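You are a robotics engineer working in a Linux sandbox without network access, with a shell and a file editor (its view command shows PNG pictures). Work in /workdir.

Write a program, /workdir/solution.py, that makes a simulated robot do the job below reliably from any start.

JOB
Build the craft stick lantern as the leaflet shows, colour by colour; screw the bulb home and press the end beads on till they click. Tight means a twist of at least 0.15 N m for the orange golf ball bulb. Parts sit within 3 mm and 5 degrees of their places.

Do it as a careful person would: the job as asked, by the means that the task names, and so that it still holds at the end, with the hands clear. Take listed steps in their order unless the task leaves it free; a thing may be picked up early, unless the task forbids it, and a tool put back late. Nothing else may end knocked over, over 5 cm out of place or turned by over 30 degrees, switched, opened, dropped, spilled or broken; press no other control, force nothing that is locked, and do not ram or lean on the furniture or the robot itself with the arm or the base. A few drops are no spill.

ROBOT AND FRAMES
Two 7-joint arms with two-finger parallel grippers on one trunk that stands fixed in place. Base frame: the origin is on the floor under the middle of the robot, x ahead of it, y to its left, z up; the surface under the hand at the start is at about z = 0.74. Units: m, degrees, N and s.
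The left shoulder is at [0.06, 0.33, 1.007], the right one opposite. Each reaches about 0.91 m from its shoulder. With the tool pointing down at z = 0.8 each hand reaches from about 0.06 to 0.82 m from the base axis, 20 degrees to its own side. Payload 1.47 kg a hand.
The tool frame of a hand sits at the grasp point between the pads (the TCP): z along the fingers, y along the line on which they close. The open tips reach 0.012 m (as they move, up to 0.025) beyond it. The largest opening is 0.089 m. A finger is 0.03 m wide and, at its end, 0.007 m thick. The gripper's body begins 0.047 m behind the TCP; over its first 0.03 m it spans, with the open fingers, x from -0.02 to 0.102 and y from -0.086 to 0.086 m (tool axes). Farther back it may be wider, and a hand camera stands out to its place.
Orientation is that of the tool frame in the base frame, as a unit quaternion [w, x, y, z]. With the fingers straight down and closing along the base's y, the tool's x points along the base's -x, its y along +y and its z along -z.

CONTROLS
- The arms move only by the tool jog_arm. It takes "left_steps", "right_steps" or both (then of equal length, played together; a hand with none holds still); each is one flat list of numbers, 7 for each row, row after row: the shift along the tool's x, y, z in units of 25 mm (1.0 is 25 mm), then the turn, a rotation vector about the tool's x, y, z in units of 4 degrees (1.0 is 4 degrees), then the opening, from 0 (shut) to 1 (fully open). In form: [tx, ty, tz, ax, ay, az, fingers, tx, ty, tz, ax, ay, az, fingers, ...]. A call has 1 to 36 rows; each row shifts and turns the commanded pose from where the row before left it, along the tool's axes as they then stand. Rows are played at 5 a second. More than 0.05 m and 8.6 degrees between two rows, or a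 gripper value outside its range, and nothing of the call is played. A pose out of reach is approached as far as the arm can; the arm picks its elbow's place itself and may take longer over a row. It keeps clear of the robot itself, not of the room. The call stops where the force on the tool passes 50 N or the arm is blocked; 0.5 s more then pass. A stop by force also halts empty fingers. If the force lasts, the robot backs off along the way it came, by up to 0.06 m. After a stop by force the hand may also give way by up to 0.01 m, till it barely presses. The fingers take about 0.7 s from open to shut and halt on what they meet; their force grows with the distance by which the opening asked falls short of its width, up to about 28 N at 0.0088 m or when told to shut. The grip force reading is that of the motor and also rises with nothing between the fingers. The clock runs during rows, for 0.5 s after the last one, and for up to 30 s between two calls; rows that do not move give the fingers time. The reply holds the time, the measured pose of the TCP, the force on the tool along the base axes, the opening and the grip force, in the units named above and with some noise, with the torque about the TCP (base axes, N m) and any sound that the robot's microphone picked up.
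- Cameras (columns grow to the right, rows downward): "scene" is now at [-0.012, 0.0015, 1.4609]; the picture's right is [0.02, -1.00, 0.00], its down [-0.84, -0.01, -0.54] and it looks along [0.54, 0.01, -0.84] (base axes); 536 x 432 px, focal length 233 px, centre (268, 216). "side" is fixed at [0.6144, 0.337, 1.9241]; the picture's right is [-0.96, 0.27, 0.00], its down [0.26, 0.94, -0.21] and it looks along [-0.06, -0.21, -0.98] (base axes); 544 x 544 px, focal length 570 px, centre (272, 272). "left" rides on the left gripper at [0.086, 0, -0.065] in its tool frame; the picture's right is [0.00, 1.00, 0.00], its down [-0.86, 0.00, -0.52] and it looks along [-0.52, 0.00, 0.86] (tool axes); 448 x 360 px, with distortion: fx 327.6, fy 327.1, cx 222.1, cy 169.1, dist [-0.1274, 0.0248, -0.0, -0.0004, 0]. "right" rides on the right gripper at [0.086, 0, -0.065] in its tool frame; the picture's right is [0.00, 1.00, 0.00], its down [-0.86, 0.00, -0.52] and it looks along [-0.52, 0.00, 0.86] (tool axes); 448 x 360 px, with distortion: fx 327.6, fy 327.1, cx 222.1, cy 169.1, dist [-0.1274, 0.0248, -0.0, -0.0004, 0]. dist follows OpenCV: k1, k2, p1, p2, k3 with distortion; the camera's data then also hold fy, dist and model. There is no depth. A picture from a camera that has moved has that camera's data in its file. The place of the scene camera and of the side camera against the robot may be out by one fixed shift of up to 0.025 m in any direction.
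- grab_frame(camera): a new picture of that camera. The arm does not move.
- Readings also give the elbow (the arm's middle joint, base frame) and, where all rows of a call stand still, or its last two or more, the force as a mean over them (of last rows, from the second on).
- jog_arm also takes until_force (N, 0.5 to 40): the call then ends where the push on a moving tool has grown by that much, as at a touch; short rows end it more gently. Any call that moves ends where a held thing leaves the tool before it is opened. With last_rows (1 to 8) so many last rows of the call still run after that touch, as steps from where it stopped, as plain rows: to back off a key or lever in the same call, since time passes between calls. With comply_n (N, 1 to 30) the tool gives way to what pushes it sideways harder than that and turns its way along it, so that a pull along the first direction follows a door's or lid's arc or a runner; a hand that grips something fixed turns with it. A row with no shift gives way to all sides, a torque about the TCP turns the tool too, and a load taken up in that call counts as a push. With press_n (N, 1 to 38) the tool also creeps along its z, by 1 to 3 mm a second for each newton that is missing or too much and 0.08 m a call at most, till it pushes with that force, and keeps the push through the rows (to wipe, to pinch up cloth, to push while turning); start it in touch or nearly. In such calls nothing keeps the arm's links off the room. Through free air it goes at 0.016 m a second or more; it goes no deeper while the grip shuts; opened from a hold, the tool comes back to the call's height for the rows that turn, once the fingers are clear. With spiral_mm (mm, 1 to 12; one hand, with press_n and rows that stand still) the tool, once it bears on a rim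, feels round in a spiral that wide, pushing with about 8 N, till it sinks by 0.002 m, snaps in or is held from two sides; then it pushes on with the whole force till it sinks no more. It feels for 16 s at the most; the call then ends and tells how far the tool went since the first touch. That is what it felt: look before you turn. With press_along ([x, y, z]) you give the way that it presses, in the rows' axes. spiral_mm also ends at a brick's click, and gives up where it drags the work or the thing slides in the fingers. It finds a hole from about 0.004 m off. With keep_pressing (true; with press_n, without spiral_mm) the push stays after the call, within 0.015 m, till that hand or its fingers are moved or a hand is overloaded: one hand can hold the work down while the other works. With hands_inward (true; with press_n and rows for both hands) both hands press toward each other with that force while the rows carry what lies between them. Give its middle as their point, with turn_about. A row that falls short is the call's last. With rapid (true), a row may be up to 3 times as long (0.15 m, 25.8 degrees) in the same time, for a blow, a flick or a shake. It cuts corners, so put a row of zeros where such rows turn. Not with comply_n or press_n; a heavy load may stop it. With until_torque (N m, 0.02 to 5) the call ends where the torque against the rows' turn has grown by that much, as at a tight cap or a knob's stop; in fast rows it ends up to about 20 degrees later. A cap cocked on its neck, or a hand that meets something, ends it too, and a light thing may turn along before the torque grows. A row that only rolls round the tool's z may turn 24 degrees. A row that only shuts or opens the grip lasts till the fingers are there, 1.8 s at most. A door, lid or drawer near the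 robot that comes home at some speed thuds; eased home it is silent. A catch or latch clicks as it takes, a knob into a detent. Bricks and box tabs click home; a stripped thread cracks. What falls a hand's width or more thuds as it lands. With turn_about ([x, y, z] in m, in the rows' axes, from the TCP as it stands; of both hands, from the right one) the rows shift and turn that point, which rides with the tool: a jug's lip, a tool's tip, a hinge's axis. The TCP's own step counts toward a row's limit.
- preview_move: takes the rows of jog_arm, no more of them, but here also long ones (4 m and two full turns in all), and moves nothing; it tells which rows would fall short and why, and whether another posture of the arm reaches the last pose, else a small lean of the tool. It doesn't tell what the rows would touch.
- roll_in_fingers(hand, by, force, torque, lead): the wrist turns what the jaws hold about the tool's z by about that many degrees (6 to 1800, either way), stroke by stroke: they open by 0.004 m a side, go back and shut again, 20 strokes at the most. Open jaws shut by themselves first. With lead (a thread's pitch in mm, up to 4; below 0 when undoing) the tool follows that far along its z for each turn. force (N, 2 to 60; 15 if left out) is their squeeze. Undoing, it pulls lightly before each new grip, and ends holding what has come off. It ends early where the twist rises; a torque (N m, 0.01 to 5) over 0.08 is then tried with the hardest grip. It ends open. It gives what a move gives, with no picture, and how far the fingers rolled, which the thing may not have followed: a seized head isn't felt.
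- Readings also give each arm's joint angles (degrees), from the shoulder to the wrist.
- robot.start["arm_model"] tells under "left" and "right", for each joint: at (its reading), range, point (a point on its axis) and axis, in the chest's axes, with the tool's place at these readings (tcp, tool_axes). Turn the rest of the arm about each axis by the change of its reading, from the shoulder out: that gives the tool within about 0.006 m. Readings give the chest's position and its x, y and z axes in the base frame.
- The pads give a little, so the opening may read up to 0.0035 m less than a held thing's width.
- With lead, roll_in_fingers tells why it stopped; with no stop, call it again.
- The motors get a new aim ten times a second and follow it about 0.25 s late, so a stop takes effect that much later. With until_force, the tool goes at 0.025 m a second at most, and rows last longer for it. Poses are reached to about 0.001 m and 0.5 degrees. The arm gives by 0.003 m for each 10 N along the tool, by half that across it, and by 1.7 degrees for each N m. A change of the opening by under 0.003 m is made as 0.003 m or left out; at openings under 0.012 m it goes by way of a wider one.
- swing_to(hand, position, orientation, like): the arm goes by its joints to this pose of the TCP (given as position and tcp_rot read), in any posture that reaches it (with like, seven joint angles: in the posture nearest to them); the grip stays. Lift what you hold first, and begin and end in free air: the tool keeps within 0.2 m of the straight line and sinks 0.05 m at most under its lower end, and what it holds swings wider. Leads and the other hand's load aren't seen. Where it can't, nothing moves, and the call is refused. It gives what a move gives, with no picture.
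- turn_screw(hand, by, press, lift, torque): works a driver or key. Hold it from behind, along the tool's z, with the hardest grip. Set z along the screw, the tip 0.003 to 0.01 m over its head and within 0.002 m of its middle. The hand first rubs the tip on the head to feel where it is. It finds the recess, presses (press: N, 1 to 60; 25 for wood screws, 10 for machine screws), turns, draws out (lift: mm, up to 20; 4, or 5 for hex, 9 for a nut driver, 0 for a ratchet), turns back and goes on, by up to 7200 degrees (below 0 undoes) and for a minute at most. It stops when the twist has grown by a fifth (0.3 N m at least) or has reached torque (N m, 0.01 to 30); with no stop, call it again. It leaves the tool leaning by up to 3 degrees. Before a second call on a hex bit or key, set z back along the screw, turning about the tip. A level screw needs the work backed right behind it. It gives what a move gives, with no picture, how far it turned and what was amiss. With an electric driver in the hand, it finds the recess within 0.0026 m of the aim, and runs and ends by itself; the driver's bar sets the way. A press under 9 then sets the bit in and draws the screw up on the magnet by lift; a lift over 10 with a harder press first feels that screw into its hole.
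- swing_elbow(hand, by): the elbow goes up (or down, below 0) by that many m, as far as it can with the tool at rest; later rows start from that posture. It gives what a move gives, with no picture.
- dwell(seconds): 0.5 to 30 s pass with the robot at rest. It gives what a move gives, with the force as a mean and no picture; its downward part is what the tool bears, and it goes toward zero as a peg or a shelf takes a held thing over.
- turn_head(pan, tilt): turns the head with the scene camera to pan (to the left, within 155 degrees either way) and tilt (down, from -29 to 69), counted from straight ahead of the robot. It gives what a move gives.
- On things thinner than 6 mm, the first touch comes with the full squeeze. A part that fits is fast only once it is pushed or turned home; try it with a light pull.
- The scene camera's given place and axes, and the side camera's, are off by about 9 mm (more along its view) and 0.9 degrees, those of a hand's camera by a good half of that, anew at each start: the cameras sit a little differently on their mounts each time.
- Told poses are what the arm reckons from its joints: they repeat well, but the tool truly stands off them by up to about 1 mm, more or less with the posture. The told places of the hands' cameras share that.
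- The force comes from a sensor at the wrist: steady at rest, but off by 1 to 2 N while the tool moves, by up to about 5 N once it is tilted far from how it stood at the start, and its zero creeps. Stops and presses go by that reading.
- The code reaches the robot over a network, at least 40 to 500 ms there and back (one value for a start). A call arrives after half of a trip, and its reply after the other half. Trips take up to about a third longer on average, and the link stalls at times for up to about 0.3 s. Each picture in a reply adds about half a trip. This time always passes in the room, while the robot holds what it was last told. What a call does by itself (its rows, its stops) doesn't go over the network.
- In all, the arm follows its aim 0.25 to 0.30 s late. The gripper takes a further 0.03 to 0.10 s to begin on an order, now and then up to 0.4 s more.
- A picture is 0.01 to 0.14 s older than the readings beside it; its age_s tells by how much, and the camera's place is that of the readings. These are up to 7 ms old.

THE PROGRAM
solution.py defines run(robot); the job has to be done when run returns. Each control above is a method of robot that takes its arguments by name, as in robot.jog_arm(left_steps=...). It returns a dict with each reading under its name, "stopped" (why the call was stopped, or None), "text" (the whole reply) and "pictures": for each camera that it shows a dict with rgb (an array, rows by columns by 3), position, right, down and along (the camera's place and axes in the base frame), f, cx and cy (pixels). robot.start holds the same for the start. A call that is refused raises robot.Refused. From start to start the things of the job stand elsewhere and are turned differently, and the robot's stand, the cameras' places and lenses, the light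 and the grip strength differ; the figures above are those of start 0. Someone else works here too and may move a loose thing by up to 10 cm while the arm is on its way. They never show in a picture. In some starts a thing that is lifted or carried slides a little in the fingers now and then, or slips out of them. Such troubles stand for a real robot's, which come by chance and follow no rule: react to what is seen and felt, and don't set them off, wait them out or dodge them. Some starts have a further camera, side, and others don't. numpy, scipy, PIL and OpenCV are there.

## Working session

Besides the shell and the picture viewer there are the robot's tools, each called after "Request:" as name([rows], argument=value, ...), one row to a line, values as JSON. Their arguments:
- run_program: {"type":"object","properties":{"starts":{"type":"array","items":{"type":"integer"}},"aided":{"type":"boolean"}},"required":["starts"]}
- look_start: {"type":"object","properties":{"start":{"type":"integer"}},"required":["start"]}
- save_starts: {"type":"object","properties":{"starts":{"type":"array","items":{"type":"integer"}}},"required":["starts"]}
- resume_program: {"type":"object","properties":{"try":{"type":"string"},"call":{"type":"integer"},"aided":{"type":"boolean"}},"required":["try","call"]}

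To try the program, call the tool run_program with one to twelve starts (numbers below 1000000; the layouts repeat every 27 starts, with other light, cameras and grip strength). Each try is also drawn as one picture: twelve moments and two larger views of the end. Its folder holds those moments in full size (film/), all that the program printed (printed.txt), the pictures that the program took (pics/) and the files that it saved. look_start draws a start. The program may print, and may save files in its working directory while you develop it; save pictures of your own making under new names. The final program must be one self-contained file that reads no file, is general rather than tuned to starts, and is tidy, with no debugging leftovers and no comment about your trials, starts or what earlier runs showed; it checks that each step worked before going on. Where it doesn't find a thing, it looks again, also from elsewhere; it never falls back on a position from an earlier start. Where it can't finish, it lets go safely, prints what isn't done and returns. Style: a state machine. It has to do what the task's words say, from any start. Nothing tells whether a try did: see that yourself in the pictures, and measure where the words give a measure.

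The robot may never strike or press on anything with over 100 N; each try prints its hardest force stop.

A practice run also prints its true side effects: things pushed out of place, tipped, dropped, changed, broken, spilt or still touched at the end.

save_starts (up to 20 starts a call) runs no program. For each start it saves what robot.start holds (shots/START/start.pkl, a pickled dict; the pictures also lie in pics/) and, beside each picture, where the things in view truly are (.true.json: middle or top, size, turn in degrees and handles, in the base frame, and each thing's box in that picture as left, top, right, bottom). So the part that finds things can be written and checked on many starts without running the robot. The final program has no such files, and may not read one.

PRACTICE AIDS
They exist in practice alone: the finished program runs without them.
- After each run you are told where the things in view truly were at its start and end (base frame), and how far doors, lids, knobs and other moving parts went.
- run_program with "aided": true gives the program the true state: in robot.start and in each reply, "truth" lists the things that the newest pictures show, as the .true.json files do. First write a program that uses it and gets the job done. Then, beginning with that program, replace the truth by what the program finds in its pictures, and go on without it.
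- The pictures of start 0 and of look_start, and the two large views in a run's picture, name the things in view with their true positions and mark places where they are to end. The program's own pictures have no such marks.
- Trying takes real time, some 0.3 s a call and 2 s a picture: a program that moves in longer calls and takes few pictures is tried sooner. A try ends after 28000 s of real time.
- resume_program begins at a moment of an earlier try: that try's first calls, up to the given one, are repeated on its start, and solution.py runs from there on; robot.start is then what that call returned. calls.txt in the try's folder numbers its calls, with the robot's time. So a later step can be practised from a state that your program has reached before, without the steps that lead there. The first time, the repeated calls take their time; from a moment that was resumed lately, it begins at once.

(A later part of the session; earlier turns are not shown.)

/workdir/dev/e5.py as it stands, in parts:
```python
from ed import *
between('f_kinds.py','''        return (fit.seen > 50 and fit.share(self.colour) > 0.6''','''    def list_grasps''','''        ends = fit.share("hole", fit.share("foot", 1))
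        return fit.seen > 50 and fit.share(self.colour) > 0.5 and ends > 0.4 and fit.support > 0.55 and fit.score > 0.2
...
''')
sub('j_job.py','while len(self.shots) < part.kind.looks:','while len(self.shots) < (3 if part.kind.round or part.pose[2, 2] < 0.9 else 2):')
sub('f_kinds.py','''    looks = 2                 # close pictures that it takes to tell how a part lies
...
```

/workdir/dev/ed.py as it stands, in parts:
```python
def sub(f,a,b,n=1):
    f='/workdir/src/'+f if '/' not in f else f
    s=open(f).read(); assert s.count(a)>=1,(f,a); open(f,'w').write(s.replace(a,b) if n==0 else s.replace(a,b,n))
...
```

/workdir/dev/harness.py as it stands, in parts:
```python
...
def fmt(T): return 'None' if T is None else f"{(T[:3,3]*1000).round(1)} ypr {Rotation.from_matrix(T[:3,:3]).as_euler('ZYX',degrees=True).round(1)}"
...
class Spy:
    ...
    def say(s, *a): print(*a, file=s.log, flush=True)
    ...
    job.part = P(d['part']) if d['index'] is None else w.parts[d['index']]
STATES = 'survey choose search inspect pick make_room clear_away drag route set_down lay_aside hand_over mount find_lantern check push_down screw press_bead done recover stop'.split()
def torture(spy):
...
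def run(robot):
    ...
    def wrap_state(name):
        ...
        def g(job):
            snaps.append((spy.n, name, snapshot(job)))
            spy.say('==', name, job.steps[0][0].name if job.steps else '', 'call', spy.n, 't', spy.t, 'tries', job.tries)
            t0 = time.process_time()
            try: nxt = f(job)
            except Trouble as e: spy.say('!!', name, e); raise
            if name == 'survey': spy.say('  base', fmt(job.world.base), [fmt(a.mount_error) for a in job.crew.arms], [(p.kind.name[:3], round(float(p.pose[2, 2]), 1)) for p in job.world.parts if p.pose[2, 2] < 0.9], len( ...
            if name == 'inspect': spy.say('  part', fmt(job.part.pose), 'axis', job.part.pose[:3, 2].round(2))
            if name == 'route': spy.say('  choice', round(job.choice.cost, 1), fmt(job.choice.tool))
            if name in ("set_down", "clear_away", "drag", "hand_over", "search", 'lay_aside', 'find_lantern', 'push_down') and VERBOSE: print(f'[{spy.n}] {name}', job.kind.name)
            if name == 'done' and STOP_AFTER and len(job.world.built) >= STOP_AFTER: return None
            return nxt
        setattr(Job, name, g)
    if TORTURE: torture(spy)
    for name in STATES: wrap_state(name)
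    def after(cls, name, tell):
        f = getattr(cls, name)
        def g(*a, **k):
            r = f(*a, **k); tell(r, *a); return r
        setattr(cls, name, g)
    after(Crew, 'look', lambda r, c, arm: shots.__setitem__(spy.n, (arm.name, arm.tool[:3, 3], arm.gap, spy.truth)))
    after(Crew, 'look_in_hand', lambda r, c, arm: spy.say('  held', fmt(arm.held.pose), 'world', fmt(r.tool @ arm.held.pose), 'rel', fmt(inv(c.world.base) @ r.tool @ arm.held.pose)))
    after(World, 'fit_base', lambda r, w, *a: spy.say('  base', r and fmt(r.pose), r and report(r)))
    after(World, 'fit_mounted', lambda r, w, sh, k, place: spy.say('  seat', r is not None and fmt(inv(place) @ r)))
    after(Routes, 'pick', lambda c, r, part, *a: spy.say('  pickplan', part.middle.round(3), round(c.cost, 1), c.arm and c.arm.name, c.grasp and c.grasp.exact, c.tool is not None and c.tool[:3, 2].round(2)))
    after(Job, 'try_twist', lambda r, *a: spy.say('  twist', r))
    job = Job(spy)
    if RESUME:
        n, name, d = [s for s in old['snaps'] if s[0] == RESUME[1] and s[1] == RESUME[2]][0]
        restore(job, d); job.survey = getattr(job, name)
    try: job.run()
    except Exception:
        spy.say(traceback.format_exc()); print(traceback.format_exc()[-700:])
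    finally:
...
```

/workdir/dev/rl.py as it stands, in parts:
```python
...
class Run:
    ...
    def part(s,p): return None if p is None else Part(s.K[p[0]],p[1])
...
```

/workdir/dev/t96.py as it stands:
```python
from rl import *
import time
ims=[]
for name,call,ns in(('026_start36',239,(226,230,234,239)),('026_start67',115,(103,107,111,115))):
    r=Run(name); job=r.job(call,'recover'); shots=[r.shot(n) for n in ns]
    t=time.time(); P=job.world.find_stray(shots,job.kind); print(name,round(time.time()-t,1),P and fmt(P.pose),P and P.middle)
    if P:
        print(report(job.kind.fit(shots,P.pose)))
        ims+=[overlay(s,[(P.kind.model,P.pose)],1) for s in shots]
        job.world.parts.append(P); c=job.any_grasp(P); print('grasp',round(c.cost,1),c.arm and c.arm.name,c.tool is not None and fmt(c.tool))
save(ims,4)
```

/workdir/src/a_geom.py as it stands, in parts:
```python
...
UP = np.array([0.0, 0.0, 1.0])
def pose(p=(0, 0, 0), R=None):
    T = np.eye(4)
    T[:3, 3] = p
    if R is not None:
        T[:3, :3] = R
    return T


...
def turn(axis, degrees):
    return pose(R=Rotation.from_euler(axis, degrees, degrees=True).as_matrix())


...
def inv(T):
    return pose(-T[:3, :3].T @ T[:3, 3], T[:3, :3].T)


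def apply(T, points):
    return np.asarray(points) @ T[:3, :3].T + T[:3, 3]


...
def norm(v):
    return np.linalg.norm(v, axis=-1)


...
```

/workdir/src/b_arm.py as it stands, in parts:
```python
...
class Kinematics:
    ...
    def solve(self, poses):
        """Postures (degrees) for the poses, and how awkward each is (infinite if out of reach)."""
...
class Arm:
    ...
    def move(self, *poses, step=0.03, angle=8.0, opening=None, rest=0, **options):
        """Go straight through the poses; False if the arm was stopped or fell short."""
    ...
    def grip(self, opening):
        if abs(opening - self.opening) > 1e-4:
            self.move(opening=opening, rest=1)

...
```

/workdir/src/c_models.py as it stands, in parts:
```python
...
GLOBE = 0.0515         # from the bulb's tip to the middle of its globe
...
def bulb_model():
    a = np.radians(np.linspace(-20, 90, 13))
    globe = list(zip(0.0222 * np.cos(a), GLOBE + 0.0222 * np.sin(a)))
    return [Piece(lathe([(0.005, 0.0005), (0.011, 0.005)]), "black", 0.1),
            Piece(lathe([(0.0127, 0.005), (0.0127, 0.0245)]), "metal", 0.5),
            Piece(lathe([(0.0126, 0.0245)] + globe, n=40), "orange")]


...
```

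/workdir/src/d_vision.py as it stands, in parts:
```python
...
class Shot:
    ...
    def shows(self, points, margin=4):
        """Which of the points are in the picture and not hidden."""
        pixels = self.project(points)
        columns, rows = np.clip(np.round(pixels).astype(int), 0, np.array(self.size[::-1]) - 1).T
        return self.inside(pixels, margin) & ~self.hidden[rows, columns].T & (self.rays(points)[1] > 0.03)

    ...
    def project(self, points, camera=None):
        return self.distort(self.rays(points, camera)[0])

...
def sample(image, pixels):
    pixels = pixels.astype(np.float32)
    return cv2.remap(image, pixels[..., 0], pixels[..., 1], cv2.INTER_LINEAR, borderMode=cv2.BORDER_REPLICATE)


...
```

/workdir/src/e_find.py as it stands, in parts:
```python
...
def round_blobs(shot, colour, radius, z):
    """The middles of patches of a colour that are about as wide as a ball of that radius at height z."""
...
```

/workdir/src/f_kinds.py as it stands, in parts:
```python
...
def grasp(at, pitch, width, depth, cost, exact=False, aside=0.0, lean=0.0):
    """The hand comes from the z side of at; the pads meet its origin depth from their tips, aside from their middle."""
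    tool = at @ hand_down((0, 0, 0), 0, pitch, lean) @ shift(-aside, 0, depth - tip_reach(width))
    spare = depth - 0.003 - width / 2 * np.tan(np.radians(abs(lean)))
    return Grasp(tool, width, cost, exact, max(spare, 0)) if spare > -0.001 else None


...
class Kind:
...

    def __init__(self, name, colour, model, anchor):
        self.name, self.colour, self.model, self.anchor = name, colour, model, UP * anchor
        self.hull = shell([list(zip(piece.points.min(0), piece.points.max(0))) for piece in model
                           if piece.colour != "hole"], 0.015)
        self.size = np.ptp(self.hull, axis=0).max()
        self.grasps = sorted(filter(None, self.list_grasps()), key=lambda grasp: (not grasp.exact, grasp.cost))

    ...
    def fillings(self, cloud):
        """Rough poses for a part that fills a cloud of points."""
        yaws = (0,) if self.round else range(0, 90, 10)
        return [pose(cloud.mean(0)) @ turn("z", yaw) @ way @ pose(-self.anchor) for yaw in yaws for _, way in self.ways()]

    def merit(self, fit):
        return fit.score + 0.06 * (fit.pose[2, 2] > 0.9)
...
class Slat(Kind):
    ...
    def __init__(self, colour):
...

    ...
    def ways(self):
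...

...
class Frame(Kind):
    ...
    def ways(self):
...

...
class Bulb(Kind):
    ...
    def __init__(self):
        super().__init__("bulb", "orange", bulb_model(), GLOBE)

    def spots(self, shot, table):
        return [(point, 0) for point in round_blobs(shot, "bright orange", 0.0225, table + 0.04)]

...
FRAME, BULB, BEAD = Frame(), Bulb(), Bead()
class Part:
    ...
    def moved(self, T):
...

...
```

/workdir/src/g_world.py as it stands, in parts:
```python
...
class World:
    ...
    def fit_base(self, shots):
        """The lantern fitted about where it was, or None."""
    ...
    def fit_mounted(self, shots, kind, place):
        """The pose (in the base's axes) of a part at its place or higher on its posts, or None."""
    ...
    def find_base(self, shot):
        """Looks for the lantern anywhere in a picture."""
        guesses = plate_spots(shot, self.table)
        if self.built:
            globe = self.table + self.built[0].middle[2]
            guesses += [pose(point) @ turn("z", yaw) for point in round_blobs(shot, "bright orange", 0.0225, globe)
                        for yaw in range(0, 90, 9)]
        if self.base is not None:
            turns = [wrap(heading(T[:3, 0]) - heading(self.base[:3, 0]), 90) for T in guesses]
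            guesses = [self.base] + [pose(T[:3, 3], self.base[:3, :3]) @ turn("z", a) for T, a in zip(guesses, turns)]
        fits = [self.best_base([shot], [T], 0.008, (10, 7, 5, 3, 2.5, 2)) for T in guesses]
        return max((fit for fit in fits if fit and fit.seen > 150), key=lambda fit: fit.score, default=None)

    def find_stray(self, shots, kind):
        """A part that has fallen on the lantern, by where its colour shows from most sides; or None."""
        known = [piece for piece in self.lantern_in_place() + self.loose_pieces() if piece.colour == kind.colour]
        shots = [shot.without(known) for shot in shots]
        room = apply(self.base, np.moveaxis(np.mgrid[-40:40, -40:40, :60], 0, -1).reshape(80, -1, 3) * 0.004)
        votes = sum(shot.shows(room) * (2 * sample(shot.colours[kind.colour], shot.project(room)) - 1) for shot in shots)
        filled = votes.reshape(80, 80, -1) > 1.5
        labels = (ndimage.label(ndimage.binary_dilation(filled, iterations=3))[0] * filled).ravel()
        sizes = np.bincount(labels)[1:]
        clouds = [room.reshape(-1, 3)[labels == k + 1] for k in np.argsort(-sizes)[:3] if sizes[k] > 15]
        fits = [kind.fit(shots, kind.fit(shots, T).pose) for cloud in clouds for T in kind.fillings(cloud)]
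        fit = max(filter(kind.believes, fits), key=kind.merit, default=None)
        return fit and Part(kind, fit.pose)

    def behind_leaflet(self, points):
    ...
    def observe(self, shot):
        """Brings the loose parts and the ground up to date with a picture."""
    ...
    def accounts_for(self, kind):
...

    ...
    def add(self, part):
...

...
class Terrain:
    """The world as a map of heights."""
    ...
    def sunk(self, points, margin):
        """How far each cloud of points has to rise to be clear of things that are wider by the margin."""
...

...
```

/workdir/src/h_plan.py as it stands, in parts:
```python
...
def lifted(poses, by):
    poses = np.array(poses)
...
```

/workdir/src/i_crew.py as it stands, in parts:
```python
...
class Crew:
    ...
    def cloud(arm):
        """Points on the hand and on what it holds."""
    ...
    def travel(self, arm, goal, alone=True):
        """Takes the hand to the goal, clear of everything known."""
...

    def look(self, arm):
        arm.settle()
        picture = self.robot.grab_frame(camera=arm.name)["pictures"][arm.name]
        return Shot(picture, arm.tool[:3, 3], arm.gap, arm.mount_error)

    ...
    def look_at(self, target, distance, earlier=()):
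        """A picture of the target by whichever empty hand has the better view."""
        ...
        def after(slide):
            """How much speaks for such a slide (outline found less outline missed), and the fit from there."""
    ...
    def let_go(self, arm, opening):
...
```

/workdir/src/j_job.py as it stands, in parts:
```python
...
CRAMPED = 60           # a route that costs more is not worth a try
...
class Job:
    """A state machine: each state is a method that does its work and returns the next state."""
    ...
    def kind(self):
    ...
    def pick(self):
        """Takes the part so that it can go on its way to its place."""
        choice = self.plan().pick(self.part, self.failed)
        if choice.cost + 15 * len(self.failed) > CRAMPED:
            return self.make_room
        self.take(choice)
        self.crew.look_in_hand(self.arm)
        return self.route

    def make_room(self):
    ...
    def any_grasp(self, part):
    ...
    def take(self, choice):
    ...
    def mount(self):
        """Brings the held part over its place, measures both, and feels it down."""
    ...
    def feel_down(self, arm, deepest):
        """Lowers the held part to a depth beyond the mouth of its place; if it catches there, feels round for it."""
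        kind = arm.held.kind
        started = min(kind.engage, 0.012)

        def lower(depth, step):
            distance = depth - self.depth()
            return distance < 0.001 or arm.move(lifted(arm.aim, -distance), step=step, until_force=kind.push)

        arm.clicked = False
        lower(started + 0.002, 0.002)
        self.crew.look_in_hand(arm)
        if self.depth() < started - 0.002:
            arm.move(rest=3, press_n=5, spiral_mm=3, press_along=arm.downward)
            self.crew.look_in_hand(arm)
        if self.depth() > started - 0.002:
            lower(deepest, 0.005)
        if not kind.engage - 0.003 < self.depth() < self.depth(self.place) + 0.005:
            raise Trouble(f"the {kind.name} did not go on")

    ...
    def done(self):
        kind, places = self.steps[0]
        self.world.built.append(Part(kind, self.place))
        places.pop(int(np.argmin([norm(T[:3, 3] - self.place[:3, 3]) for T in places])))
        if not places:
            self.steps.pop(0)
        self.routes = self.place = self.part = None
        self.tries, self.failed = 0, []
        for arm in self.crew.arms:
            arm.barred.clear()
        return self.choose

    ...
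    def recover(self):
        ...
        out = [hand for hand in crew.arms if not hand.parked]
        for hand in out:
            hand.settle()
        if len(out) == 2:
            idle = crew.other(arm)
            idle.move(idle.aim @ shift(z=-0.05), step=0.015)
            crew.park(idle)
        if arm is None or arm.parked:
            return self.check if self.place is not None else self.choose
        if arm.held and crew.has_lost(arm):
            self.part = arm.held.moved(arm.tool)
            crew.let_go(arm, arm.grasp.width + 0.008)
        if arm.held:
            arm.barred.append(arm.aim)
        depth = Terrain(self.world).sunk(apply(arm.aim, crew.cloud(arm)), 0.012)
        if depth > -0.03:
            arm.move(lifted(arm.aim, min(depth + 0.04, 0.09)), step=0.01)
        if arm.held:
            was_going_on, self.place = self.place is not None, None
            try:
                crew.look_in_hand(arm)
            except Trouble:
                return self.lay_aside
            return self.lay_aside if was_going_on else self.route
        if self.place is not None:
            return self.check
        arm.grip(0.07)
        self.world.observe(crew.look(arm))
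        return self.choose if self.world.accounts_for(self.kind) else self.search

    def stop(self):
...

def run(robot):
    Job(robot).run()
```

View /workdir/dev/v.png

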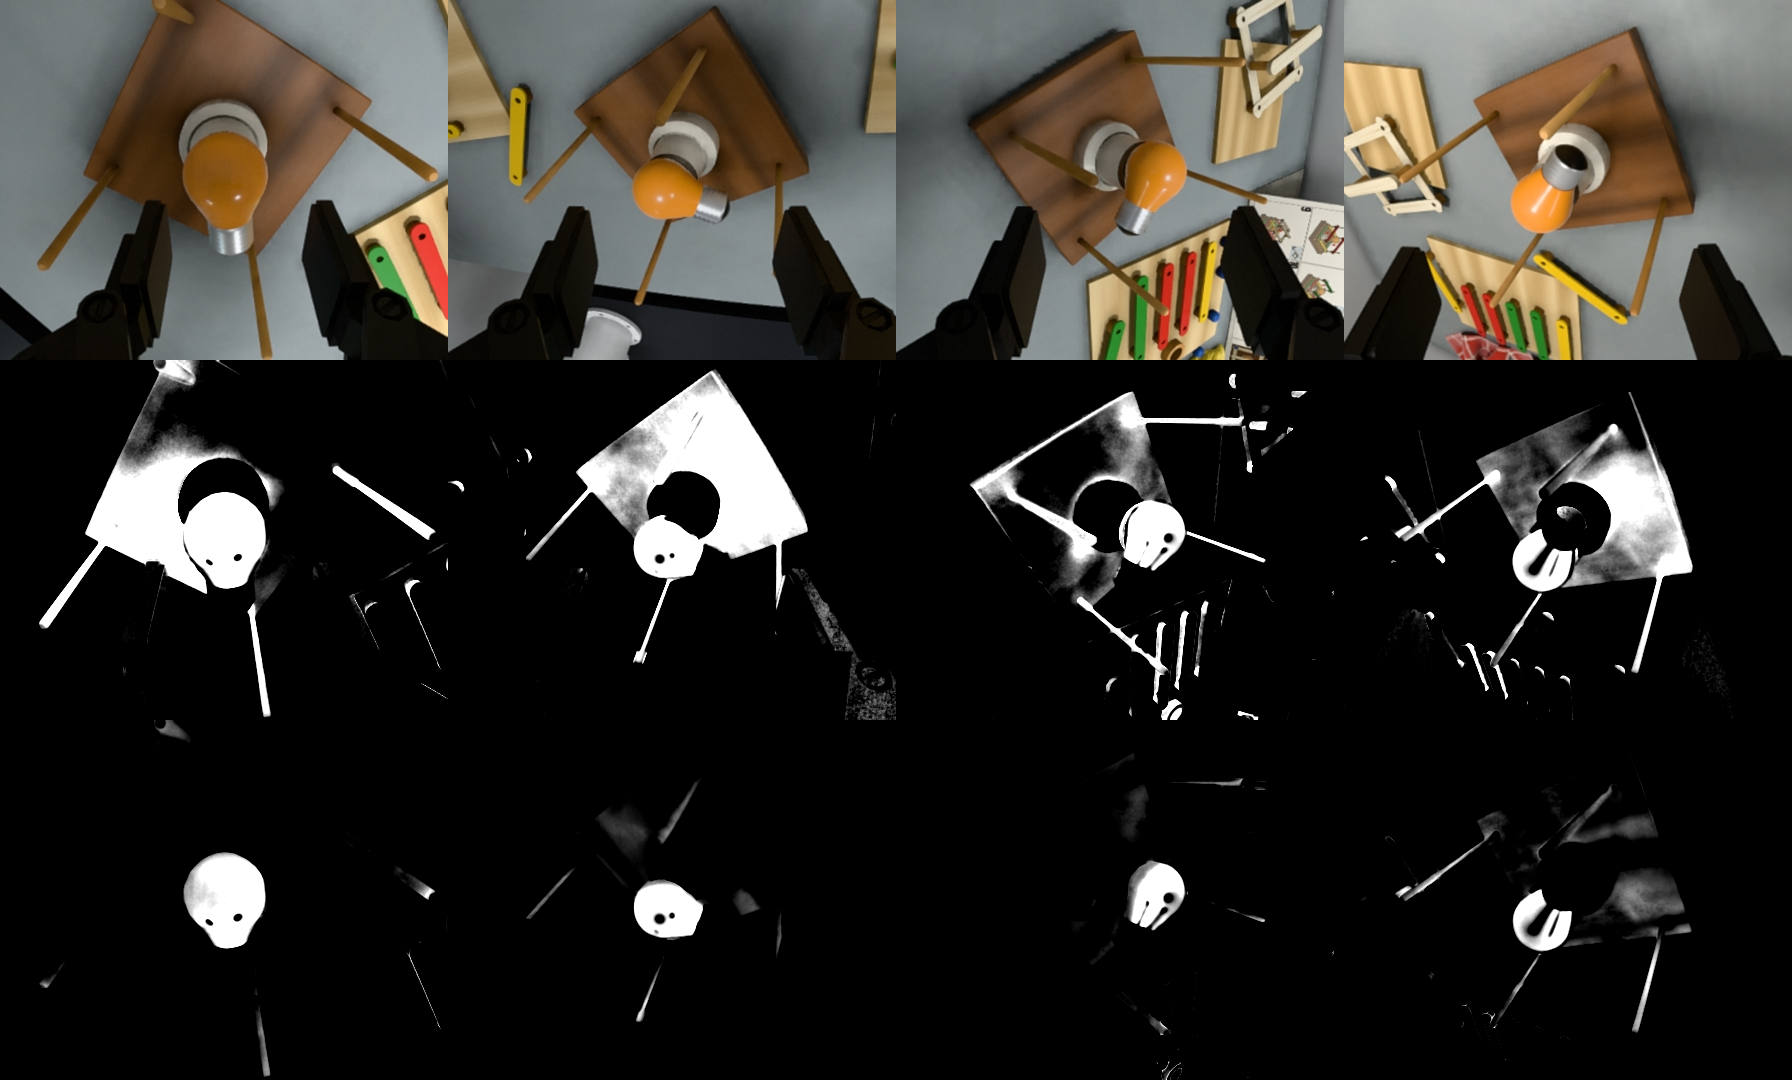

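```bash
cd /workdir/dev; cat > e1.py <<'E'
from ed import *
sub('f_kinds.py','''        self.name, self.colour, self.model, self.anchor = name, colour, model, UP * anchor
''','''        self.name, self.colour, self.model, self.anchor = name, colour, model, UP * anchor
        self.telltale = telltale or colour    # the shade that nothing else has
''')
sub('f_kinds.py','def __init__(self, name, colour, model, anchor):','def __init__(self, name, colour, model, anchor, telltale=None):')
sub('f_kinds.py','super().__init__("bulb", "orange", bulb_model(), GLOBE)','super().__init__("bulb", "orange", bulb_model(), GLOBE, "bright orange")')
sub('f_kinds.py','round_blobs(shot, "bright orange", 0.0225, table + 0.04)','round_blobs(shot, self.telltale, 0.0225, table + 0.04)')
sub('f_kinds.py','''        yaws = (0,) if self.round else range(0, 90, 10)
        return [pose(cloud.mean(0)) @ turn("z", yaw) @ way @ pose(-self.anchor) for yaw in yaws for _, way in self.ways()]
''','''        return [pose(cloud.mean(0)) @ turn("z", yaw) @ way @ pose(-self.anchor)
                for yaw in ((0,) if self.round else range(0, 90, 10)) for _, way in self.ways()]
''')
sub('g_world.py','round_blobs(shot, "bright orange", 0.0225, globe)','round_blobs(shot, BULB.telltale, 0.0225, globe)')
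sub('g_world.py','''        votes = sum(shot.shows(room) * (2 * sample(shot.colours[kind.colour], shot.project(room)) - 1) for shot in shots)
''','''        votes = sum(shot.shows(room) * (2 * sample(shot.colours[kind.telltale], shot.project(room)) - 1)
                    for shot in shots)
''')
E
cat ed.py; python3 e1.py; cat build.sh; ./build.sh; python3 t96.py
```

```text
def sub(f,a,b,n=1):
    f='/workdir/src/'+f if '/' not in f else f
    s=open(f).read(); assert s.count(a)>=1,(f,a); open(f,'w').write(s.replace(a,b) if n==0 else s.replace(a,b,n))
def between(f,a,b,new):
    f='/workdir/src/'+f if '/' not in f else f
    s=open(f).read(); i=s.index(a); j=s.index(b,i) if b else len(s); open(f,'w').write(s[:i]+new+s[j:])
#!/bin/bash
# usage: build.sh [python assignments]
cd /workdir
{ cat src/*.py; echo; echo "RESUME=None; STOP_AFTER=0; TORTURE=None; NEAR=False; VERBOSE=1"; echo "$1"; cat dev/harness.py; } > solution.py
python -c "import ast;ast.parse(open('solution.py').read())" && python -m pyflakes solution.py 2>/dev/null | grep -v redefinition | head
026_start36 3.2 [626.7  55.8 839.5] ypr [ 25.68 -79.37   0.38] [0.6143 0.0498 0.8421]
foot:93/0.77/-0.06 hole:36/0.94/-0.39 yellow:349/0.93/+0.15
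grasp 3.2 right [605.6  45.4 888.6] ypr [  25.97  -49.37 -179.89]
026_start67 1.4 [475.9  54.4 832.3] ypr [76.83 83.44 14.32] [0.4996 0.0998 0.838 ]
black:37/0.62/+0.59 metal:129/0.74/-0.00 orange:285/0.87/+0.18
grasp 2.4 left [500.1 100.6 853.3] ypr [-117.59   -3.64 -180.  ]
```

```bash
cd /workdir; cat src/h_plan.py
```

```text
# ---------------------------------------------------------------- planning: costs of poses, routes of parts, paths

HOVER = 0.05           # a hand comes down on a part from this far above its grasp
CARRY = 0.03           # a part is carried this far over things, and slowly, so that it has not far to fall
DRAW_BACK = 0.09       # hands that meet come from this far behind, and go back as far
MARGINS = (0.006, 0.003)       # the room on each side of a part between open fingers
DRAG = 0.04            # how far a slat is drawn out from between others
REGRASP = 6            # the cost of changing the grasp once

# state: the name of the job's state that carries it out; goal: the pose that the part is to get
Choice = namedtuple("Choice", "cost state arm tool opening grasp goal", defaults=[None] * 6)
NO_WAY = Choice(np.inf)


def best_of(*choices):
    return min(choices, key=lambda choice: choice.cost)


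def spread(poses, points):
    """The points as they stand at each of the poses."""
    poses = np.asarray(poses, np.float32)
    return points.astype(np.float32) @ poses[:, :3, :3].transpose(0, 2, 1) + poses[:, None, :3, 3]


def lifted(poses, by):
    poses = np.array(poses)
    poses[..., 2, 3] += by
    return poses


def crowding(terrain, tools, opening, may_lift=0.0):
    """The cost of being near things for a hand at these poses, and the lift (up to may_lift) that helps."""
    cost, lift = np.full(len(tools), np.inf), np.zeros(len(tools))
    rows = np.flatnonzero(tools[:, 2, 2] < -0.35)
    hand = hand_points(round(opening, 3))
    backs = np.abs(hand[0][:, 1]) > opening / 2 + 0.005
    for chunk in np.array_split(rows, len(rows) // 500 + 1) if len(rows) else ():
        fingers, body = (spread(tools[chunk], points) for points in hand)
        tight = np.maximum(terrain.sunk(fingers, 0.002) + 0.001, terrain.sunk(body, 0.006) + 0.003)
        wide = np.maximum(terrain.sunk(fingers[:, backs], 0.008), terrain.sunk(body, 0.012) + 0.004)
        doubt = [terrain.under(terrain.doubt, points) for points in (fingers, body)]
        wanted = [tight + 0.001, wide * (may_lift > 0.02), doubt[0].max(1) * (may_lift < 0.02)]
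        lift[chunk] = np.clip(np.max(wanted, 0), 0, may_lift)
        tight, wide = tight - lift[chunk], wide - lift[chunk]
        cost[chunk] = np.where(tight > 0.003, np.inf, 18 * ramp(tight, 0, 0.003)) + 1.5 * ramp(wide, 0, 0.006)
        cost[chunk] += np.minimum(sum(2 * (ramp(d - lift[chunk, None], 0, 0.035) ** 3).sum(1) for d in doubt), 40)
    return cost, lift


def strain(terrain, arm, cost, *stations):
    """The cost with that of the arm's postures added; each station holds a pose for every entry of the cost."""
    cost = np.array(cost, float)
    for tools in stations:
        rows = np.flatnonzero(np.isfinite(cost))
        if len(rows):
            q, awkward = arm.kin.solve(tools[rows])
            forearm = arm.kin.forearm(q)
            clear = (terrain.sunk(forearm, 0.055) < -0.055) & clear_of_other(arm, forearm, tools[rows])
            cost[rows] += np.where(clear, awkward / len(stations), np.inf)
    for T in arm.barred:
        alike = np.sum(tools[:, :3, :3] * T[:3, :3], (1, 2)) > 2.9
        cost[alike & (norm(tools[:, :3, 3] - T[:3, 3]) < 0.12)] += 5
    return cost


def parking(side):
    return hand_down((0.44, 0.35 * side, TABLE + 0.56), 0, 25)


def clear_of_other(arm, forearm, tools):
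    """Whether the forearm and the hand keep away from the other arm's shoulder, and from its hand where that parks."""
    shoulder = arm.kin.shoulder * (1, -1, 1)
    other = [apply(parking(-arm.side), np.linspace(0, -0.25, 4)[:, None] * UP),
             np.linspace(shoulder - 0.25 * UP, shoulder + 0.1 * UP, 5)]
    own = np.hstack([forearm, spread(tools, np.array([(0, 0, -0.16), (0.04, 0, -0.08)]))])
    return norm(own[:, :, None] - np.vstack(other)).min((1, 2)) > 0.215


class Routes:
    """The cheapest ways for a part of a kind from where it lies to one of the places (in the base's axes).

    If no grasp serves for both ends, the part is put down and taken anew, or given to the other hand.
    With no places, it is only to be taken away.
    """

    def __init__(self, world, arms, kind, places, base=None):
        self.world, self.arms, self.kind, self.places = world, arms, kind, places
        self.base = world.base if base is None else base
        self.terrain = Terrain(world)
        self.rests = self.from_rest = None
        self.mounts, self.onwards = {}, {}

    def mounting(self, arm, k):
        """The best way to mount the part at once from its k-th grasp."""
        if (arm, k) not in self.mounts:
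            self.mounts[arm, k] = self.mount(arm, self.kind.grasps[k])
        return self.mounts[arm, k]

    def going_on(self, arm, k):
        """The best next move from its k-th grasp."""
        if (arm, k) not in self.onwards:
            self.onwards[arm, k] = self.onward(arm, self.kind.grasps[k], self.mounting(arm, k))
        return self.onwards[arm, k]

    def onward(self, arm, grasp, direct):
        """The best next move for a hand with this grasp, given its best way to mount the part at once."""
        if direct.cost < REGRASP + 3:
            return direct
        return best_of(direct, self.set_down(arm, grasp), self.hand_over(arm, grasp))

    def mount(self, arm, grasp):
        """The best way to bring the held part home: tool is the lowest pose that the hand can go down to."""
        best, opening = NO_WAY, grasp.width + 0.008
        for place in self.places if grasp.exact else ():
            twins = np.array(self.kind.twins(place))
            entry = self.kind.mouth - place[2, 3]
            home = self.base @ twins @ grasp.tool
            cost, lift = crowding(self.terrain, home, opening, entry - self.kind.engage)
            tools = lifted(home, lift)
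            cost = strain(self.terrain, arm, cost + 20 * lift, tools, lifted(home, entry + 0.025))
            k = cost.argmin()
            best = best_of(best, Choice(cost[k], "mount", arm, tools[k], opening, grasp, twins[k]))
        return best

    def access(self, poses, grasp, margin, arms, may_lift, tilts=(0,)):
        """For parts at the poses: each arm's cost of the grasp, with the hand's pose."""
        about = [pose(self.kind.anchor) @ turn("y", tilt) @ pose(-self.kind.anchor) for tilt in tilts]
        ways = [[twin @ tilt for twin in self.kind.twins(T) for tilt in about] for T in poses]
        tools = np.concatenate(ways) @ grasp.tool
        cost, lift = crowding(self.terrain, tools, grasp.width + 2 * margin, may_lift)
        cost += np.resize(np.abs(tilts), len(cost)) / 8 + 300 * np.minimum(lift, 0.006) + 300 * (MARGINS[0] - margin)
        tools = lifted(tools, lift)
        ends = np.cumsum([len(way) for way in ways])
        found = {}
        for arm in arms:
            total = strain(self.terrain, arm, cost, tools, lifted(tools, HOVER))
            rows = [start + total[start:end].argmin() for start, end in zip([0, *ends], ends)]
            found[arm] = total[rows], tools[rows]
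        return found

    def release(self, grasp, arms):
        return self.access(self.rests, grasp, 0.004, arms, self.kind.release_drop, self.kind.release_tilts)

    def weigh_rests(self):
        """Finds free places to put the part down, and the cost from each; a round part may need up to three."""
        kind, arms = self.kind, self.arms
        radius = min(kind.size / 2 + 0.02, 0.095)
        spots = self.terrain.benches(radius, self.base[:3, 3], [arm.kin.shoulder for arm in arms])
        self.rests = [pose(spot) @ rest for spot in spots for rest in kind.rests()]
        if not self.rests:
            return
        grasps = [grasp for grasp in kind.grasps if grasp.exact or kind.round]
        to_go = {arm: [self.mounting(arm, k).cost for k in range(len(grasps))] for arm in arms}
        taking = [self.access(self.rests, grasp, MARGINS[0], arms, grasp.spare) for grasp in grasps]
        putting = [self.release(grasp, arms) for grasp in grasps]
        for _ in range(3):
            self.from_rest = np.min([take[arm][0] + grasp.cost + cost for arm in arms
                                     for grasp, take, cost in zip(grasps, taking, to_go[arm])], 0)
            for arm in arms:
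                by_rest = [np.min(put[arm][0] + self.from_rest) + REGRASP for put in putting]
                to_go[arm] = np.minimum(to_go[arm], by_rest)

    def set_down(self, arm, grasp):
        """The best way to put the held part down for another grasp."""
        if self.rests is None:
            self.weigh_rests()
        if not self.rests:
            return NO_WAY
        cost, tools = self.release(grasp, [arm])[arm]
        cost += self.from_rest + REGRASP
        k = cost.argmin()
        return Choice(cost[k], "set_down", arm, tools[k], grasp.width + 0.01, grasp, self.rests[k])

    def hand_over(self, giver, held):
        """The best way for the other hand to take a slat that is held from below or from the side."""
        if not isinstance(self.kind, Slat) or held.tool[2, 2] < -0.6:
            return NO_WAY
        taker = self.arms[1 - self.arms.index(giver)]

        def reach(arm, tools, cost):
            cost = np.where((tools[:, 1, 2] * arm.side < -0.4) & (tools[:, 2, 2] < 0.2), cost, np.inf)
            return strain(self.terrain, arm, cost, tools, tools @ shift(z=-DRAW_BACK))

        def swept(tool, opening):
            points = np.vstack(hand_points(round(opening, 3)))
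            return np.vstack([apply(tool @ shift(z=-back), points) for back in (0, 0.03, 0.06)])

        air = np.array([hand_down((x, 0, self.world.table + 0.3), yaw, pitch) @ turn("z", roll) @ inv(held.tool)
                        for x in (0.38, 0.46) for yaw in np.array([30, 50, 70, 90]) * -giver.side
                        for pitch in (45, 65, 85) for roll in range(0, 360, 30)])
        given = reach(giver, air @ held.tool, np.full(len(air), REGRASP))
        giving, best = cKDTree(swept(held.tool, held.width + 0.014)), NO_WAY
        for (k, grasp), twin in product(enumerate(self.kind.grasps), self.kind.twins(np.eye(4))):
            tool, opening = twin @ grasp.tool, grasp.width + 0.016
            if grasp.exact and np.isinf(giving.query(swept(tool, opening), distance_upper_bound=0.009)[0].min()):
                cost = given + grasp.cost + self.mounting(taker, k).cost
                cost = reach(taker, air @ tool, np.where(cost < best.cost, cost, np.inf))
                n = cost.argmin()
                best = best_of(best, Choice(cost[n], "hand_over", taker, air[n] @ tool, opening, grasp, air[n]))
        return best

    def pick(self, part, failed=()):
        """The best way to take a loose part; failed holds the hand's poses of earlier tries."""
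        best = NO_WAY
        T = part.pose if self.places else self.kind.as_taken_anyhow(part.pose)
        rounds = [(0, self.mounting), (REGRASP, self.going_on)] if self.places else [(0, lambda arm, k: Choice(0))]
        for (least, further), (k, grasp), margin in product(rounds, enumerate(self.kind.grasps), MARGINS):
            if grasp.cost + least < best.cost and (grasp.exact or further != self.mounting):
                for arm, ((cost,), (tool,)) in self.access([T], grasp, margin, self.arms, grasp.spare).items():
                    cost += grasp.cost + arm.parked * 0.5
                    cost += sum(8 * np.less(apart(other, tool), (0.01, 18)).all() for other in failed)
                    if cost + least < best.cost:
                        cost += further(arm, k).cost
                        best = best_of(best, Choice(cost, None, arm, tool, grasp.width + 2 * margin, grasp))
        return best


def press_pose(terrain, arms, centres, radius):
    """The best (arm, pose) for shut fingers to bear from above on a ball at or near the first of the centres."""
    tools = np.array([hand_down(centre, yaw, pitch) @ shift(z=-radius - tip_reach(0))
                      for centre in centres for pitch in range(0, 41, 8) for yaw in range(0, 360, 15)])
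    cost = crowding(terrain, lifted(tools, 0.008), 0.0)[0] + 30 * (1 + tools[:, 2, 2])
    cost += 200 * norm(centres - centres[0]).repeat(len(tools) // len(centres))
    return cheapest([strain(terrain, arm, cost + arm.parked, tools, lifted(tools, 0.03)) for arm in arms], arms, tools)


def screwing_pose(terrain, arms, centre):
    """The best (arm, pose) to turn the bulb from, with the wrist free to roll either way."""
    tools = np.array([hand_down(centre, yaw) @ shift(z=0.018 - tip_reach(0.045)) for yaw in range(0, 360, 15)])
    costs = [np.abs(arm.kin.solve(tools)[0][:, 6]) / 60 + arm.parked / 2 for arm in arms]
    return cheapest([strain(terrain, *pair, tools, lifted(tools, HOVER)) for pair in zip(arms, costs)], arms, tools)


def dragging_poses(terrain, arms, slats):
    """The best (arm, (first pose, last pose)) for a fingertip's edge to draw one of the slats along its length."""
    ways, cost = [], []
    for rank, slat in enumerate(slats):
        for T in slat.kind.twins(slat.pose):
            ahead = apply(T, [(x, 0, 0.004) for x in np.arange(0.09, 0.08 + DRAG, 0.005)])
            beside = apply(T, list(product(np.arange(0, 0.075, 0.005), (-0.018, 0.018), [0.012])))
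            price = 10 * np.sum(terrain.under(np.maximum(terrain.grown(0.006), terrain.doubt), ahead) > 0)
            price += 5 * rank + np.sum(terrain.under(terrain.height, beside) > 0)
            for yaw, pitch in product(range(0, 360, 30), (20, 35)):
                tool = hand_down(apply(T, LAYER * UP), yaw, pitch) @ shift(0.015, 0, -tip_reach(0))
                ways.append((tool, pose(DRAG * T[:3, 0]) @ tool))
                cost.append(price + pitch / 10)
    if not ways:
        raise OutOfReach("nothing can be taken or drawn out of the way")
    first, last = np.array(ways).swapaxes(0, 1)
    cost += crowding(terrain, lifted(first, 0.003), 0.0)[0] + crowding(terrain, lifted(last, 0.003), 0.0)[0]
    return cheapest([strain(terrain, arm, cost, last, lifted(first, 0.03)) for arm in arms], arms, ways)


def cheapest(costs, arms, tools):
    if not np.isfinite(np.min(costs)):
        raise OutOfReach("no hand can get there")
    arm, k = np.unravel_index(np.argmin(costs), np.shape(costs))
    return arms[arm], tools[k]


def viewpoint(terrain, arms, target, distance, earlier, whim):
    """The best (arm, pose) for a clear look at the target, from elsewhere than the earlier pictures."""
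    directions = [UP] + [apply(turn("z", azimuth) @ turn("y", tilt), UP)
                         for tilt in (20, 40) for azimuth in range(0, 360, 30)]
    tools, cost = [], []
    for direction in directions:
        eye = target + distance * direction
        blocked = terrain.sunk(np.linspace(target + 0.05 * direction, eye, 40), 0.012) > 0
        angles = [np.degrees(np.arccos(min(1, np.dot(direction, unit(shot.eye - target))))) for shot in earlier]
        price = 30 * blocked + sum(max(0, 50 - angle) ** 2 / 150 for angle in angles)
        price += (0 if earlier else 8 * (1 - direction[2])) + whim * CHANCE.random()
        for roll in range(0, 360, 30):
            tools.append(frame_from(eye, -direction, np.array([0, 1.0, 0])) @ turn("z", roll) @ inv(MOUNT))
            cost.append(price + 2 * (1 + tools[-1][2, 2]))
    tools = np.array(tools)
    clear = terrain.sunk(spread(tools, np.vstack(hand_points(0.07))), 0.03) < -0.035
    cost = np.where(clear & (tools[:, 2, 2] < -0.3), cost, np.inf)
    return cheapest([strain(terrain, arm, cost, tools) + np.abs(arm.kin.solve(tools)[0] - arm.joints).max(1) / 60
                     + 2 * arm.parked for arm in arms], arms, tools)


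def low_path(terrain, arm, goal, cloud):
    """Poses that carry a part to the goal no higher over things than need be; none if the arm can't go that way."""
    now, then = arm.kin.solve([arm.aim, goal])[0]
    count = 3 + int(max(apart(arm.aim, goal)[0] / 0.012, np.abs(then - now).max() / 6))
    tools = arm.kin.forward(np.radians(np.linspace(now, then, count)))[0]
    tools[[0, -1]] = arm.aim, goal
    need = tools[:, 2, 3] + terrain.sunk(spread(tools, cloud), 0.025) + CARRY
    need[[0, -1]] = np.maximum(need[[0, -1]], tools[[0, -1], 2, 3])
    steps = 0.024 * np.abs(np.subtract.outer(range(count), range(count)))
    tools[:, 2, 3] = np.max(need - steps, 1)
    smooth = np.abs(np.diff([arm.joints, *arm.kin.solve(tools)[0]], axis=0)).max() < 30
    return list(tools) if smooth and np.isfinite(strain(terrain, arm, np.zeros(count), tools)).all() else []


def path(terrain, arm, goal, cloud):
    """A way for a hand with this cloud of points: up to a first pose, a swing to a second, down to the goal."""
    def ladder(T):
        back = unit((arm.kin.shoulder - T[:3, 3]) * (1, 1, 0))
        rungs = [(rise + pull / 2, pose(UP * rise + back * pull) @ T)
                 for rise in (0, 0.03, 0.06, 0.1, 0.14, 0.19, 0.25) for pull in (0, 0.6 * rise, 0.6 * rise + 0.06)]
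        q, awkward = arm.kin.solve([rung for _, rung in rungs])
        depth = max(0, terrain.sunk(apply(T, cloud), 0.004)) + 0.001
        for (price, rung), posture, extra in zip(rungs, q, awkward):
            line = [pose(p, T[:3, :3]) for p in np.linspace(T[:3, 3], rung[:3, 3], 8)]
            if np.isfinite(extra) and terrain.sunk(spread(line, cloud), 0.004).max() < depth:
                yield price + extra / 100, rung, posture

    now = arm.kin.solve([arm.aim])[0][0]
    starts = [(price, T, arm.joints + q - now) for price, T, q in ladder(arm.aim)] or [(0, arm.aim, arm.joints)]
    for start, end in sorted(product(starts, ladder(goal)), key=lambda pair: pair[0][0] + pair[1][0]):
        postures = np.linspace(start[2], end[2], 6 + int(np.abs(end[2] - start[2]).max() / 3))
        tools = arm.kin.forward(np.radians(postures))[0]
        forearm = arm.kin.forearm(postures)
        clear = clear_of_other(arm, forearm, tools)
        if (terrain.sunk(spread(tools, cloud), 0.025).max() < -0.015 and terrain.sunk(forearm, 0.055).max() < -0.065
                and clear[clear.argmax():].all()):
            return start[1], end[1], end[2]
    raise OutOfReach(f"there is no clear way for the {arm.name} arm")
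```

```bash
cd /workdir/dev; cat > e2.py <<'E'
from ed import *
sub('i_crew.py','''    def look(self, arm):
''','''    def come_clear(self, arm):
        """Straight up, until the hand and what it holds are over the things round them."""
        depth = Terrain(self.world).sunk(apply(arm.aim, self.cloud(arm)), 0.012)
        if depth > -0.03:
            arm.move(lifted(arm.aim, min(depth + 0.04, 0.09)), step=0.01)

    def look(self, arm):
''')
sub('j_job.py','''        depth = Terrain(self.world).sunk(apply(arm.aim, crew.cloud(arm)), 0.012)
        if depth > -0.03:
            arm.move(lifted(arm.aim, min(depth + 0.04, 0.09)), step=0.01)
''','''        crew.come_clear(arm)
''')
sub('j_job.py','''        self.take(choice)
        self.failed = []
''','''        self.take(choice)
        self.crew.come_clear(self.arm)
        self.failed = []
''')
sub('j_job.py','''            return self.check if self.place is not None else self.choose
''','''            return self.take_stock
''')
sub('j_job.py','''        if self.place is not None:
            return self.check
        arm.grip(0.07)
        self.world.observe(crew.look(arm))
        return self.choose if self.world.accounts_for(self.kind) else self.search
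''','''        if self.place is None:
            arm.grip(0.07)
            self.world.observe(crew.look(arm))
        return self.take_stock

    def take_stock(self):
        """Finds out what is missing; a part that was lost near the lantern may have fallen on it."""
        world = self.world
        if self.place is not None:
            return self.check
        world.parts = [part for part in world.parts if not world.on_lantern(part)]
        if world.accounts_for(self.kind):
            return self.choose
        near = self.part and norm((self.part.middle - world.base[:3, 3])[:2]) < 0.2
        return self.search_lantern if near else self.search

    def search_lantern(self):
        """Looks into the lantern from all sides: the part may have dropped into its place, or lie in the way."""
        world, self.shots = self.world, []
        for _ in range(4):
            self.shots.append(self.crew.look_at(world.base[:3, 3] + 0.1 * UP, 0.34, self.shots))
        fit = world.fit_base(self.shots)
        world.base = fit.pose if fit else world.base
        stray = world.find_stray(self.shots, self.kind)
        for place in self.steps[0][1]:
            if world.fit_mounted(self.shots, self.kind, place) is not None and self.tries < 6:
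                self.place = place
                return self.check
        if stray and self.any_grasp(stray).cost < CRAMPED:
            self.part = stray
            world.parts.append(stray)
            return self.clear_away
        for shot in self.shots:
            world.observe(shot)
        return self.choose if world.accounts_for(self.kind) else self.search
''')
sub('j_job.py','''        arm.clicked = False
        lower(started''','''        lower(started''')
sub('j_job.py','''            arm.barred.clear()
''','''            arm.barred, arm.clicked = [], False
''')
sub('g_world.py','''        fit = max(filter(kind.believes, fits), key=kind.merit, default=None)
        return fit and Part(kind, fit.pose)
''','''        parts = [Part(kind, fit.pose) for fit in sorted(filter(kind.believes, fits), key=kind.merit, reverse=True)]
        return parts[0] if parts and self.on_lantern(parts[0]) else None

    def on_lantern(self, part):
        return np.abs(apply(inv(self.base) @ part.pose, part.kind.hull)[:, :2]).max(1).min() < 0.074
''')
sub('/workdir/dev/harness.py',"done recover stop'","done recover take_stock search_lantern stop'")
sub('/workdir/dev/harness.py',"'find_lantern', 'push_down')","'find_lantern', 'push_down', 'search_lantern')")
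sub('/workdir/dev/harness.py',"""    after(Job, 'try_twist'""","""    after(World, 'find_stray', lambda r, w, *a: spy.say('  stray', r and fmt(inv(w.base) @ r.pose)))
    after(Job, 'try_twist'""")
sub('/workdir/dev/harness.py',"""def run(robot):""","""def near_drops(spy):
    rng = np.random.default_rng(int(abs(spy.start['right_position'][0] * 1e4 + spy.start['pictures']['scene']['position'][0] * 1e6))); mount = Job.mount; hit = set()
    def mount2(job):
        n = len(job.world.built)
        if n in hit or rng.random() > NEAR.get(job.kind.name.split()[-1], 0): hit.add(n); return mount(job)
        hit.add(n); arm = job.arm; w = job.world; goal = job.choice.goal; t = Terrain(w)
        T = lifted(w.base @ goal @ inv(arm.held.pose), job.kind.mouth - goal[2, 3] + 0.014)
        for _ in range(50):
            k = rng.uniform(0, 1.6); U = pose(w.base[:3, :3] @ (goal[:3, 3] * (-k, -k, 0) + (*rng.normal(0, 0.03, 2), 0))) @ T
            U = lifted(U, t.sunk(apply(U, job.crew.cloud(arm)), 0.025) + 0.025)
            if np.isfinite(arm.kin.solve([U])[1][0]): break
        job.crew.travel(arm, U); job.part = arm.held.moved(arm.tool); job.crew.let_go(arm, arm.grasp.width + 0.03)
        print(f'[{spy.n}] DROP', job.kind.name, n, apply(inv(w.base), job.part.middle).round(3))
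        return job.recover
    mount2.__name__ = 'mount'; Job.mount = mount2
def run(robot):""")
sub('/workdir/dev/harness.py',"""    if TORTURE: torture(spy)
""","""    if TORTURE: torture(spy)
    if NEAR: near_drops(spy)
""")
E
python3 e2.py; grep -n "clicked\|barred" ../src/b_arm.py; ./build.sh "RESUME=('/workdir/runs/026_start67/snaps.pkl',115,'recover'); STOP_AFTER=1"; awk 'length>120{print FILENAME": "FNR}' ../src/*.py; ./tr.sh 026_start67 96 120 150 | grep -v grab | head -40; grep -n "" ../runs/026_start67/calls.txt | sed -n 113,118p | cut -c1-150
```

```text
102:        self.clicked = False
103:        self.barred = []                  # poses that the arm did not get to
131:        self.clicked |= bool(re.search(r"heard:.*(snap|click)", self.reply["text"]))
184:            self.barred.append(T)
218:                self.barred.append(goal)
  held [-9.4 -0.9 65.5] ypr [   0.2  -11.8 -178.9] world [499.   99.6 815.1] ypr [56.7  1.4  0.7] rel [ 0.9 -1.7 74.7] ypr [-59.9   1.4   0.7]
97 right=3 press=5 spira=3 t=214.3 r p[0.4994, 0.0946, 0.8604] z[ 0.09  0.11 -0.99] F[0.0, 0.4, -0.1] T[-0.05, 0.01, -0.01] g 0.0448 STOP stopped in r
98 right=1 t=215.3 r p[0.5006, 0.094, 0.8615] z[ 0.09  0.11 -0.99] F[-0.1, 0.1, -0.1] T[-0.02, -0.01, -0.01] g 0.0448
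  held [-8.9 -0.8 65.7] ypr [   0.1  -11.8 -179.1] world [501.2  94.4 795.2] ypr [56.7  3.5  0. ] rel [-4.7 -1.3 54.7] ypr [-59.8   3.5   0. ]
100 right=1 t=217.2 r p[0.5006, 0.094, 0.8614] z[ 0.09  0.11 -0.99] F[-0.1, -0.1, 0.1] T[0.02, 0.01, 0.0] g 0.0529
101 right=5 t=219.1 r p[0.4997, 0.0945, 0.9112] z[ 0.09  0.11 -0.99] F[-0.2, 0.1, -0.4] T[-0.02, -0.03, -0.02] g 0.0529
== check bulb call 101 t 219.1 tries 0
102 right=1 t=220.2 r p[0.4998, 0.0944, 0.9108] z[ 0.09  0.11 -0.99] F[0.0, -0.2, -0.4] T[0.03, 0.0, -0.01] g 0.0529
  base [497.9  98.  740.5] ypr [116.5   0.   -0. ] sc 0.53 brown:231/0.94 china:60/0.95 post:304/0.95 white:40/0.60
  seat False
104 right=1 t=222.3 r p[0.4998, 0.0944, 0.9108] z[ 0.09  0.11 -0.99] F[0.0, 0.3, -0.6] T[-0.04, -0.01, -0.02] g 0.07
105 swing  t=224.7 r p[0.5549, 0.0463, 0.9485] z[-0.06  0.27 -0.96] F[-0.5, -0.1, 0.1] T[-0.01, -0.06, -0.02] g 0.07
106 right=1 t=225.7 r p[0.5547, 0.0461, 0.9487] z[-0.06  0.27 -0.96] F[0.0, 0.4, 0.1] T[-0.07, 0.0, 0.0] g 0.07
  base [497.9  97.9 740.4] ypr [116.5   0.   -0. ] sc 0.47 brown:419/0.92 china:104/0.97 hole:5/0.00 post:537/0.94 rim:87/0.80 white:84/0.64
  seat False
108 swing  t=229.4 r p[0.4008, 0.1117, 0.9655] z[ 0.57  0.21 -0.79] F[0.1, 0.1, -0.1] T[-0.04, 0.03, -0.05] g 0.07
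109 right=2 t=230.8 r p[0.4013, 0.1111, 0.9356] z[ 0.57  0.21 -0.79] F[-0.2, 0.4, 0.1] T[-0.08, 0.0, -0.07] g 0.07
110 right=1 t=231.9 r p[0.4014, 0.1111, 0.9358] z[ 0.57  0.21 -0.79] F[-0.1, 0.2, -0.1] T[-0.06, 0.0, -0.06] g 0.07
  base [497.9  97.9 740.3] ypr [116.6   0.   -0. ] sc 0.44 brown:595/0.90 china:145/0.88 hole:8/0.12 post:820/0.95 rim:188/0.74 white:129/0.60
  seat False
112 swing  t=235.7 r p[0.4397, -0.3503, 1.3005] z[ 0.42  0.   -0.91] F[0.3, 0.2, -0.7] T[-0.05, 0.0, -0.04] g 0.07
113 swing  t=238.8 l p[0.4381, 0.0422, 0.9463] z[ 0.39  0.05 -0.92] F[-0.7, 0.3, 0.7] T[-0.03, -0.05, -0.03] g 0.0888
114 left_=1 t=240.7 l p[0.438, 0.0421, 0.9463] z[ 0.39  0.05 -0.92] F[-1.0, 0.1, 0.8] T[-0.01, -0.08, -0.02] g 0.0888
!! check the bulb is not in its place
== recover bulb call 115 t 240.7 tries 1
116 left_=1 t=242.3 l p[0.4381, 0.0422, 0.9463] z[ 0.39  0.05 -0.92] F[-0.9, 0.2, 0.7] T[-0.01, -0.09, -0.02] g 0.0888
== choose bulb call 116 t 242.3 tries 1
== search bulb call 116 t 242.3 tries 1
117 swing  t=244.8 l p[0.5241, 0.054, 0.9979] z[ 0.08 -0.17 -0.98] F[-1.0, 0.2, 0.0] T[-0.04, -0.12, 0.02] g 0.0888
118 left_=1 t=245.9 l p[0.5243, 0.0539, 0.9981] z[ 0.08 -0.17 -0.98] F[-0.7, -0.1, 0.3] T[0.02, -0.09, 0.0] g 0.0888
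120 swing  t=249.2 l p[0.5448, 0.1179, 0.9996] z[ 0.45 -0.26 -0.86] F[-1.0, 0.7, 0.2] T[-0.07, -0.1, -0.02] g 0.0888
113:113 238.8 s swing_to
114:114 240.7 s jog_arm
115:115 241.0 s grab_frame
116:116 242.3 s jog_arm
117:117 244.8 s swing_to
118:118 245.9 s jog_arm
```

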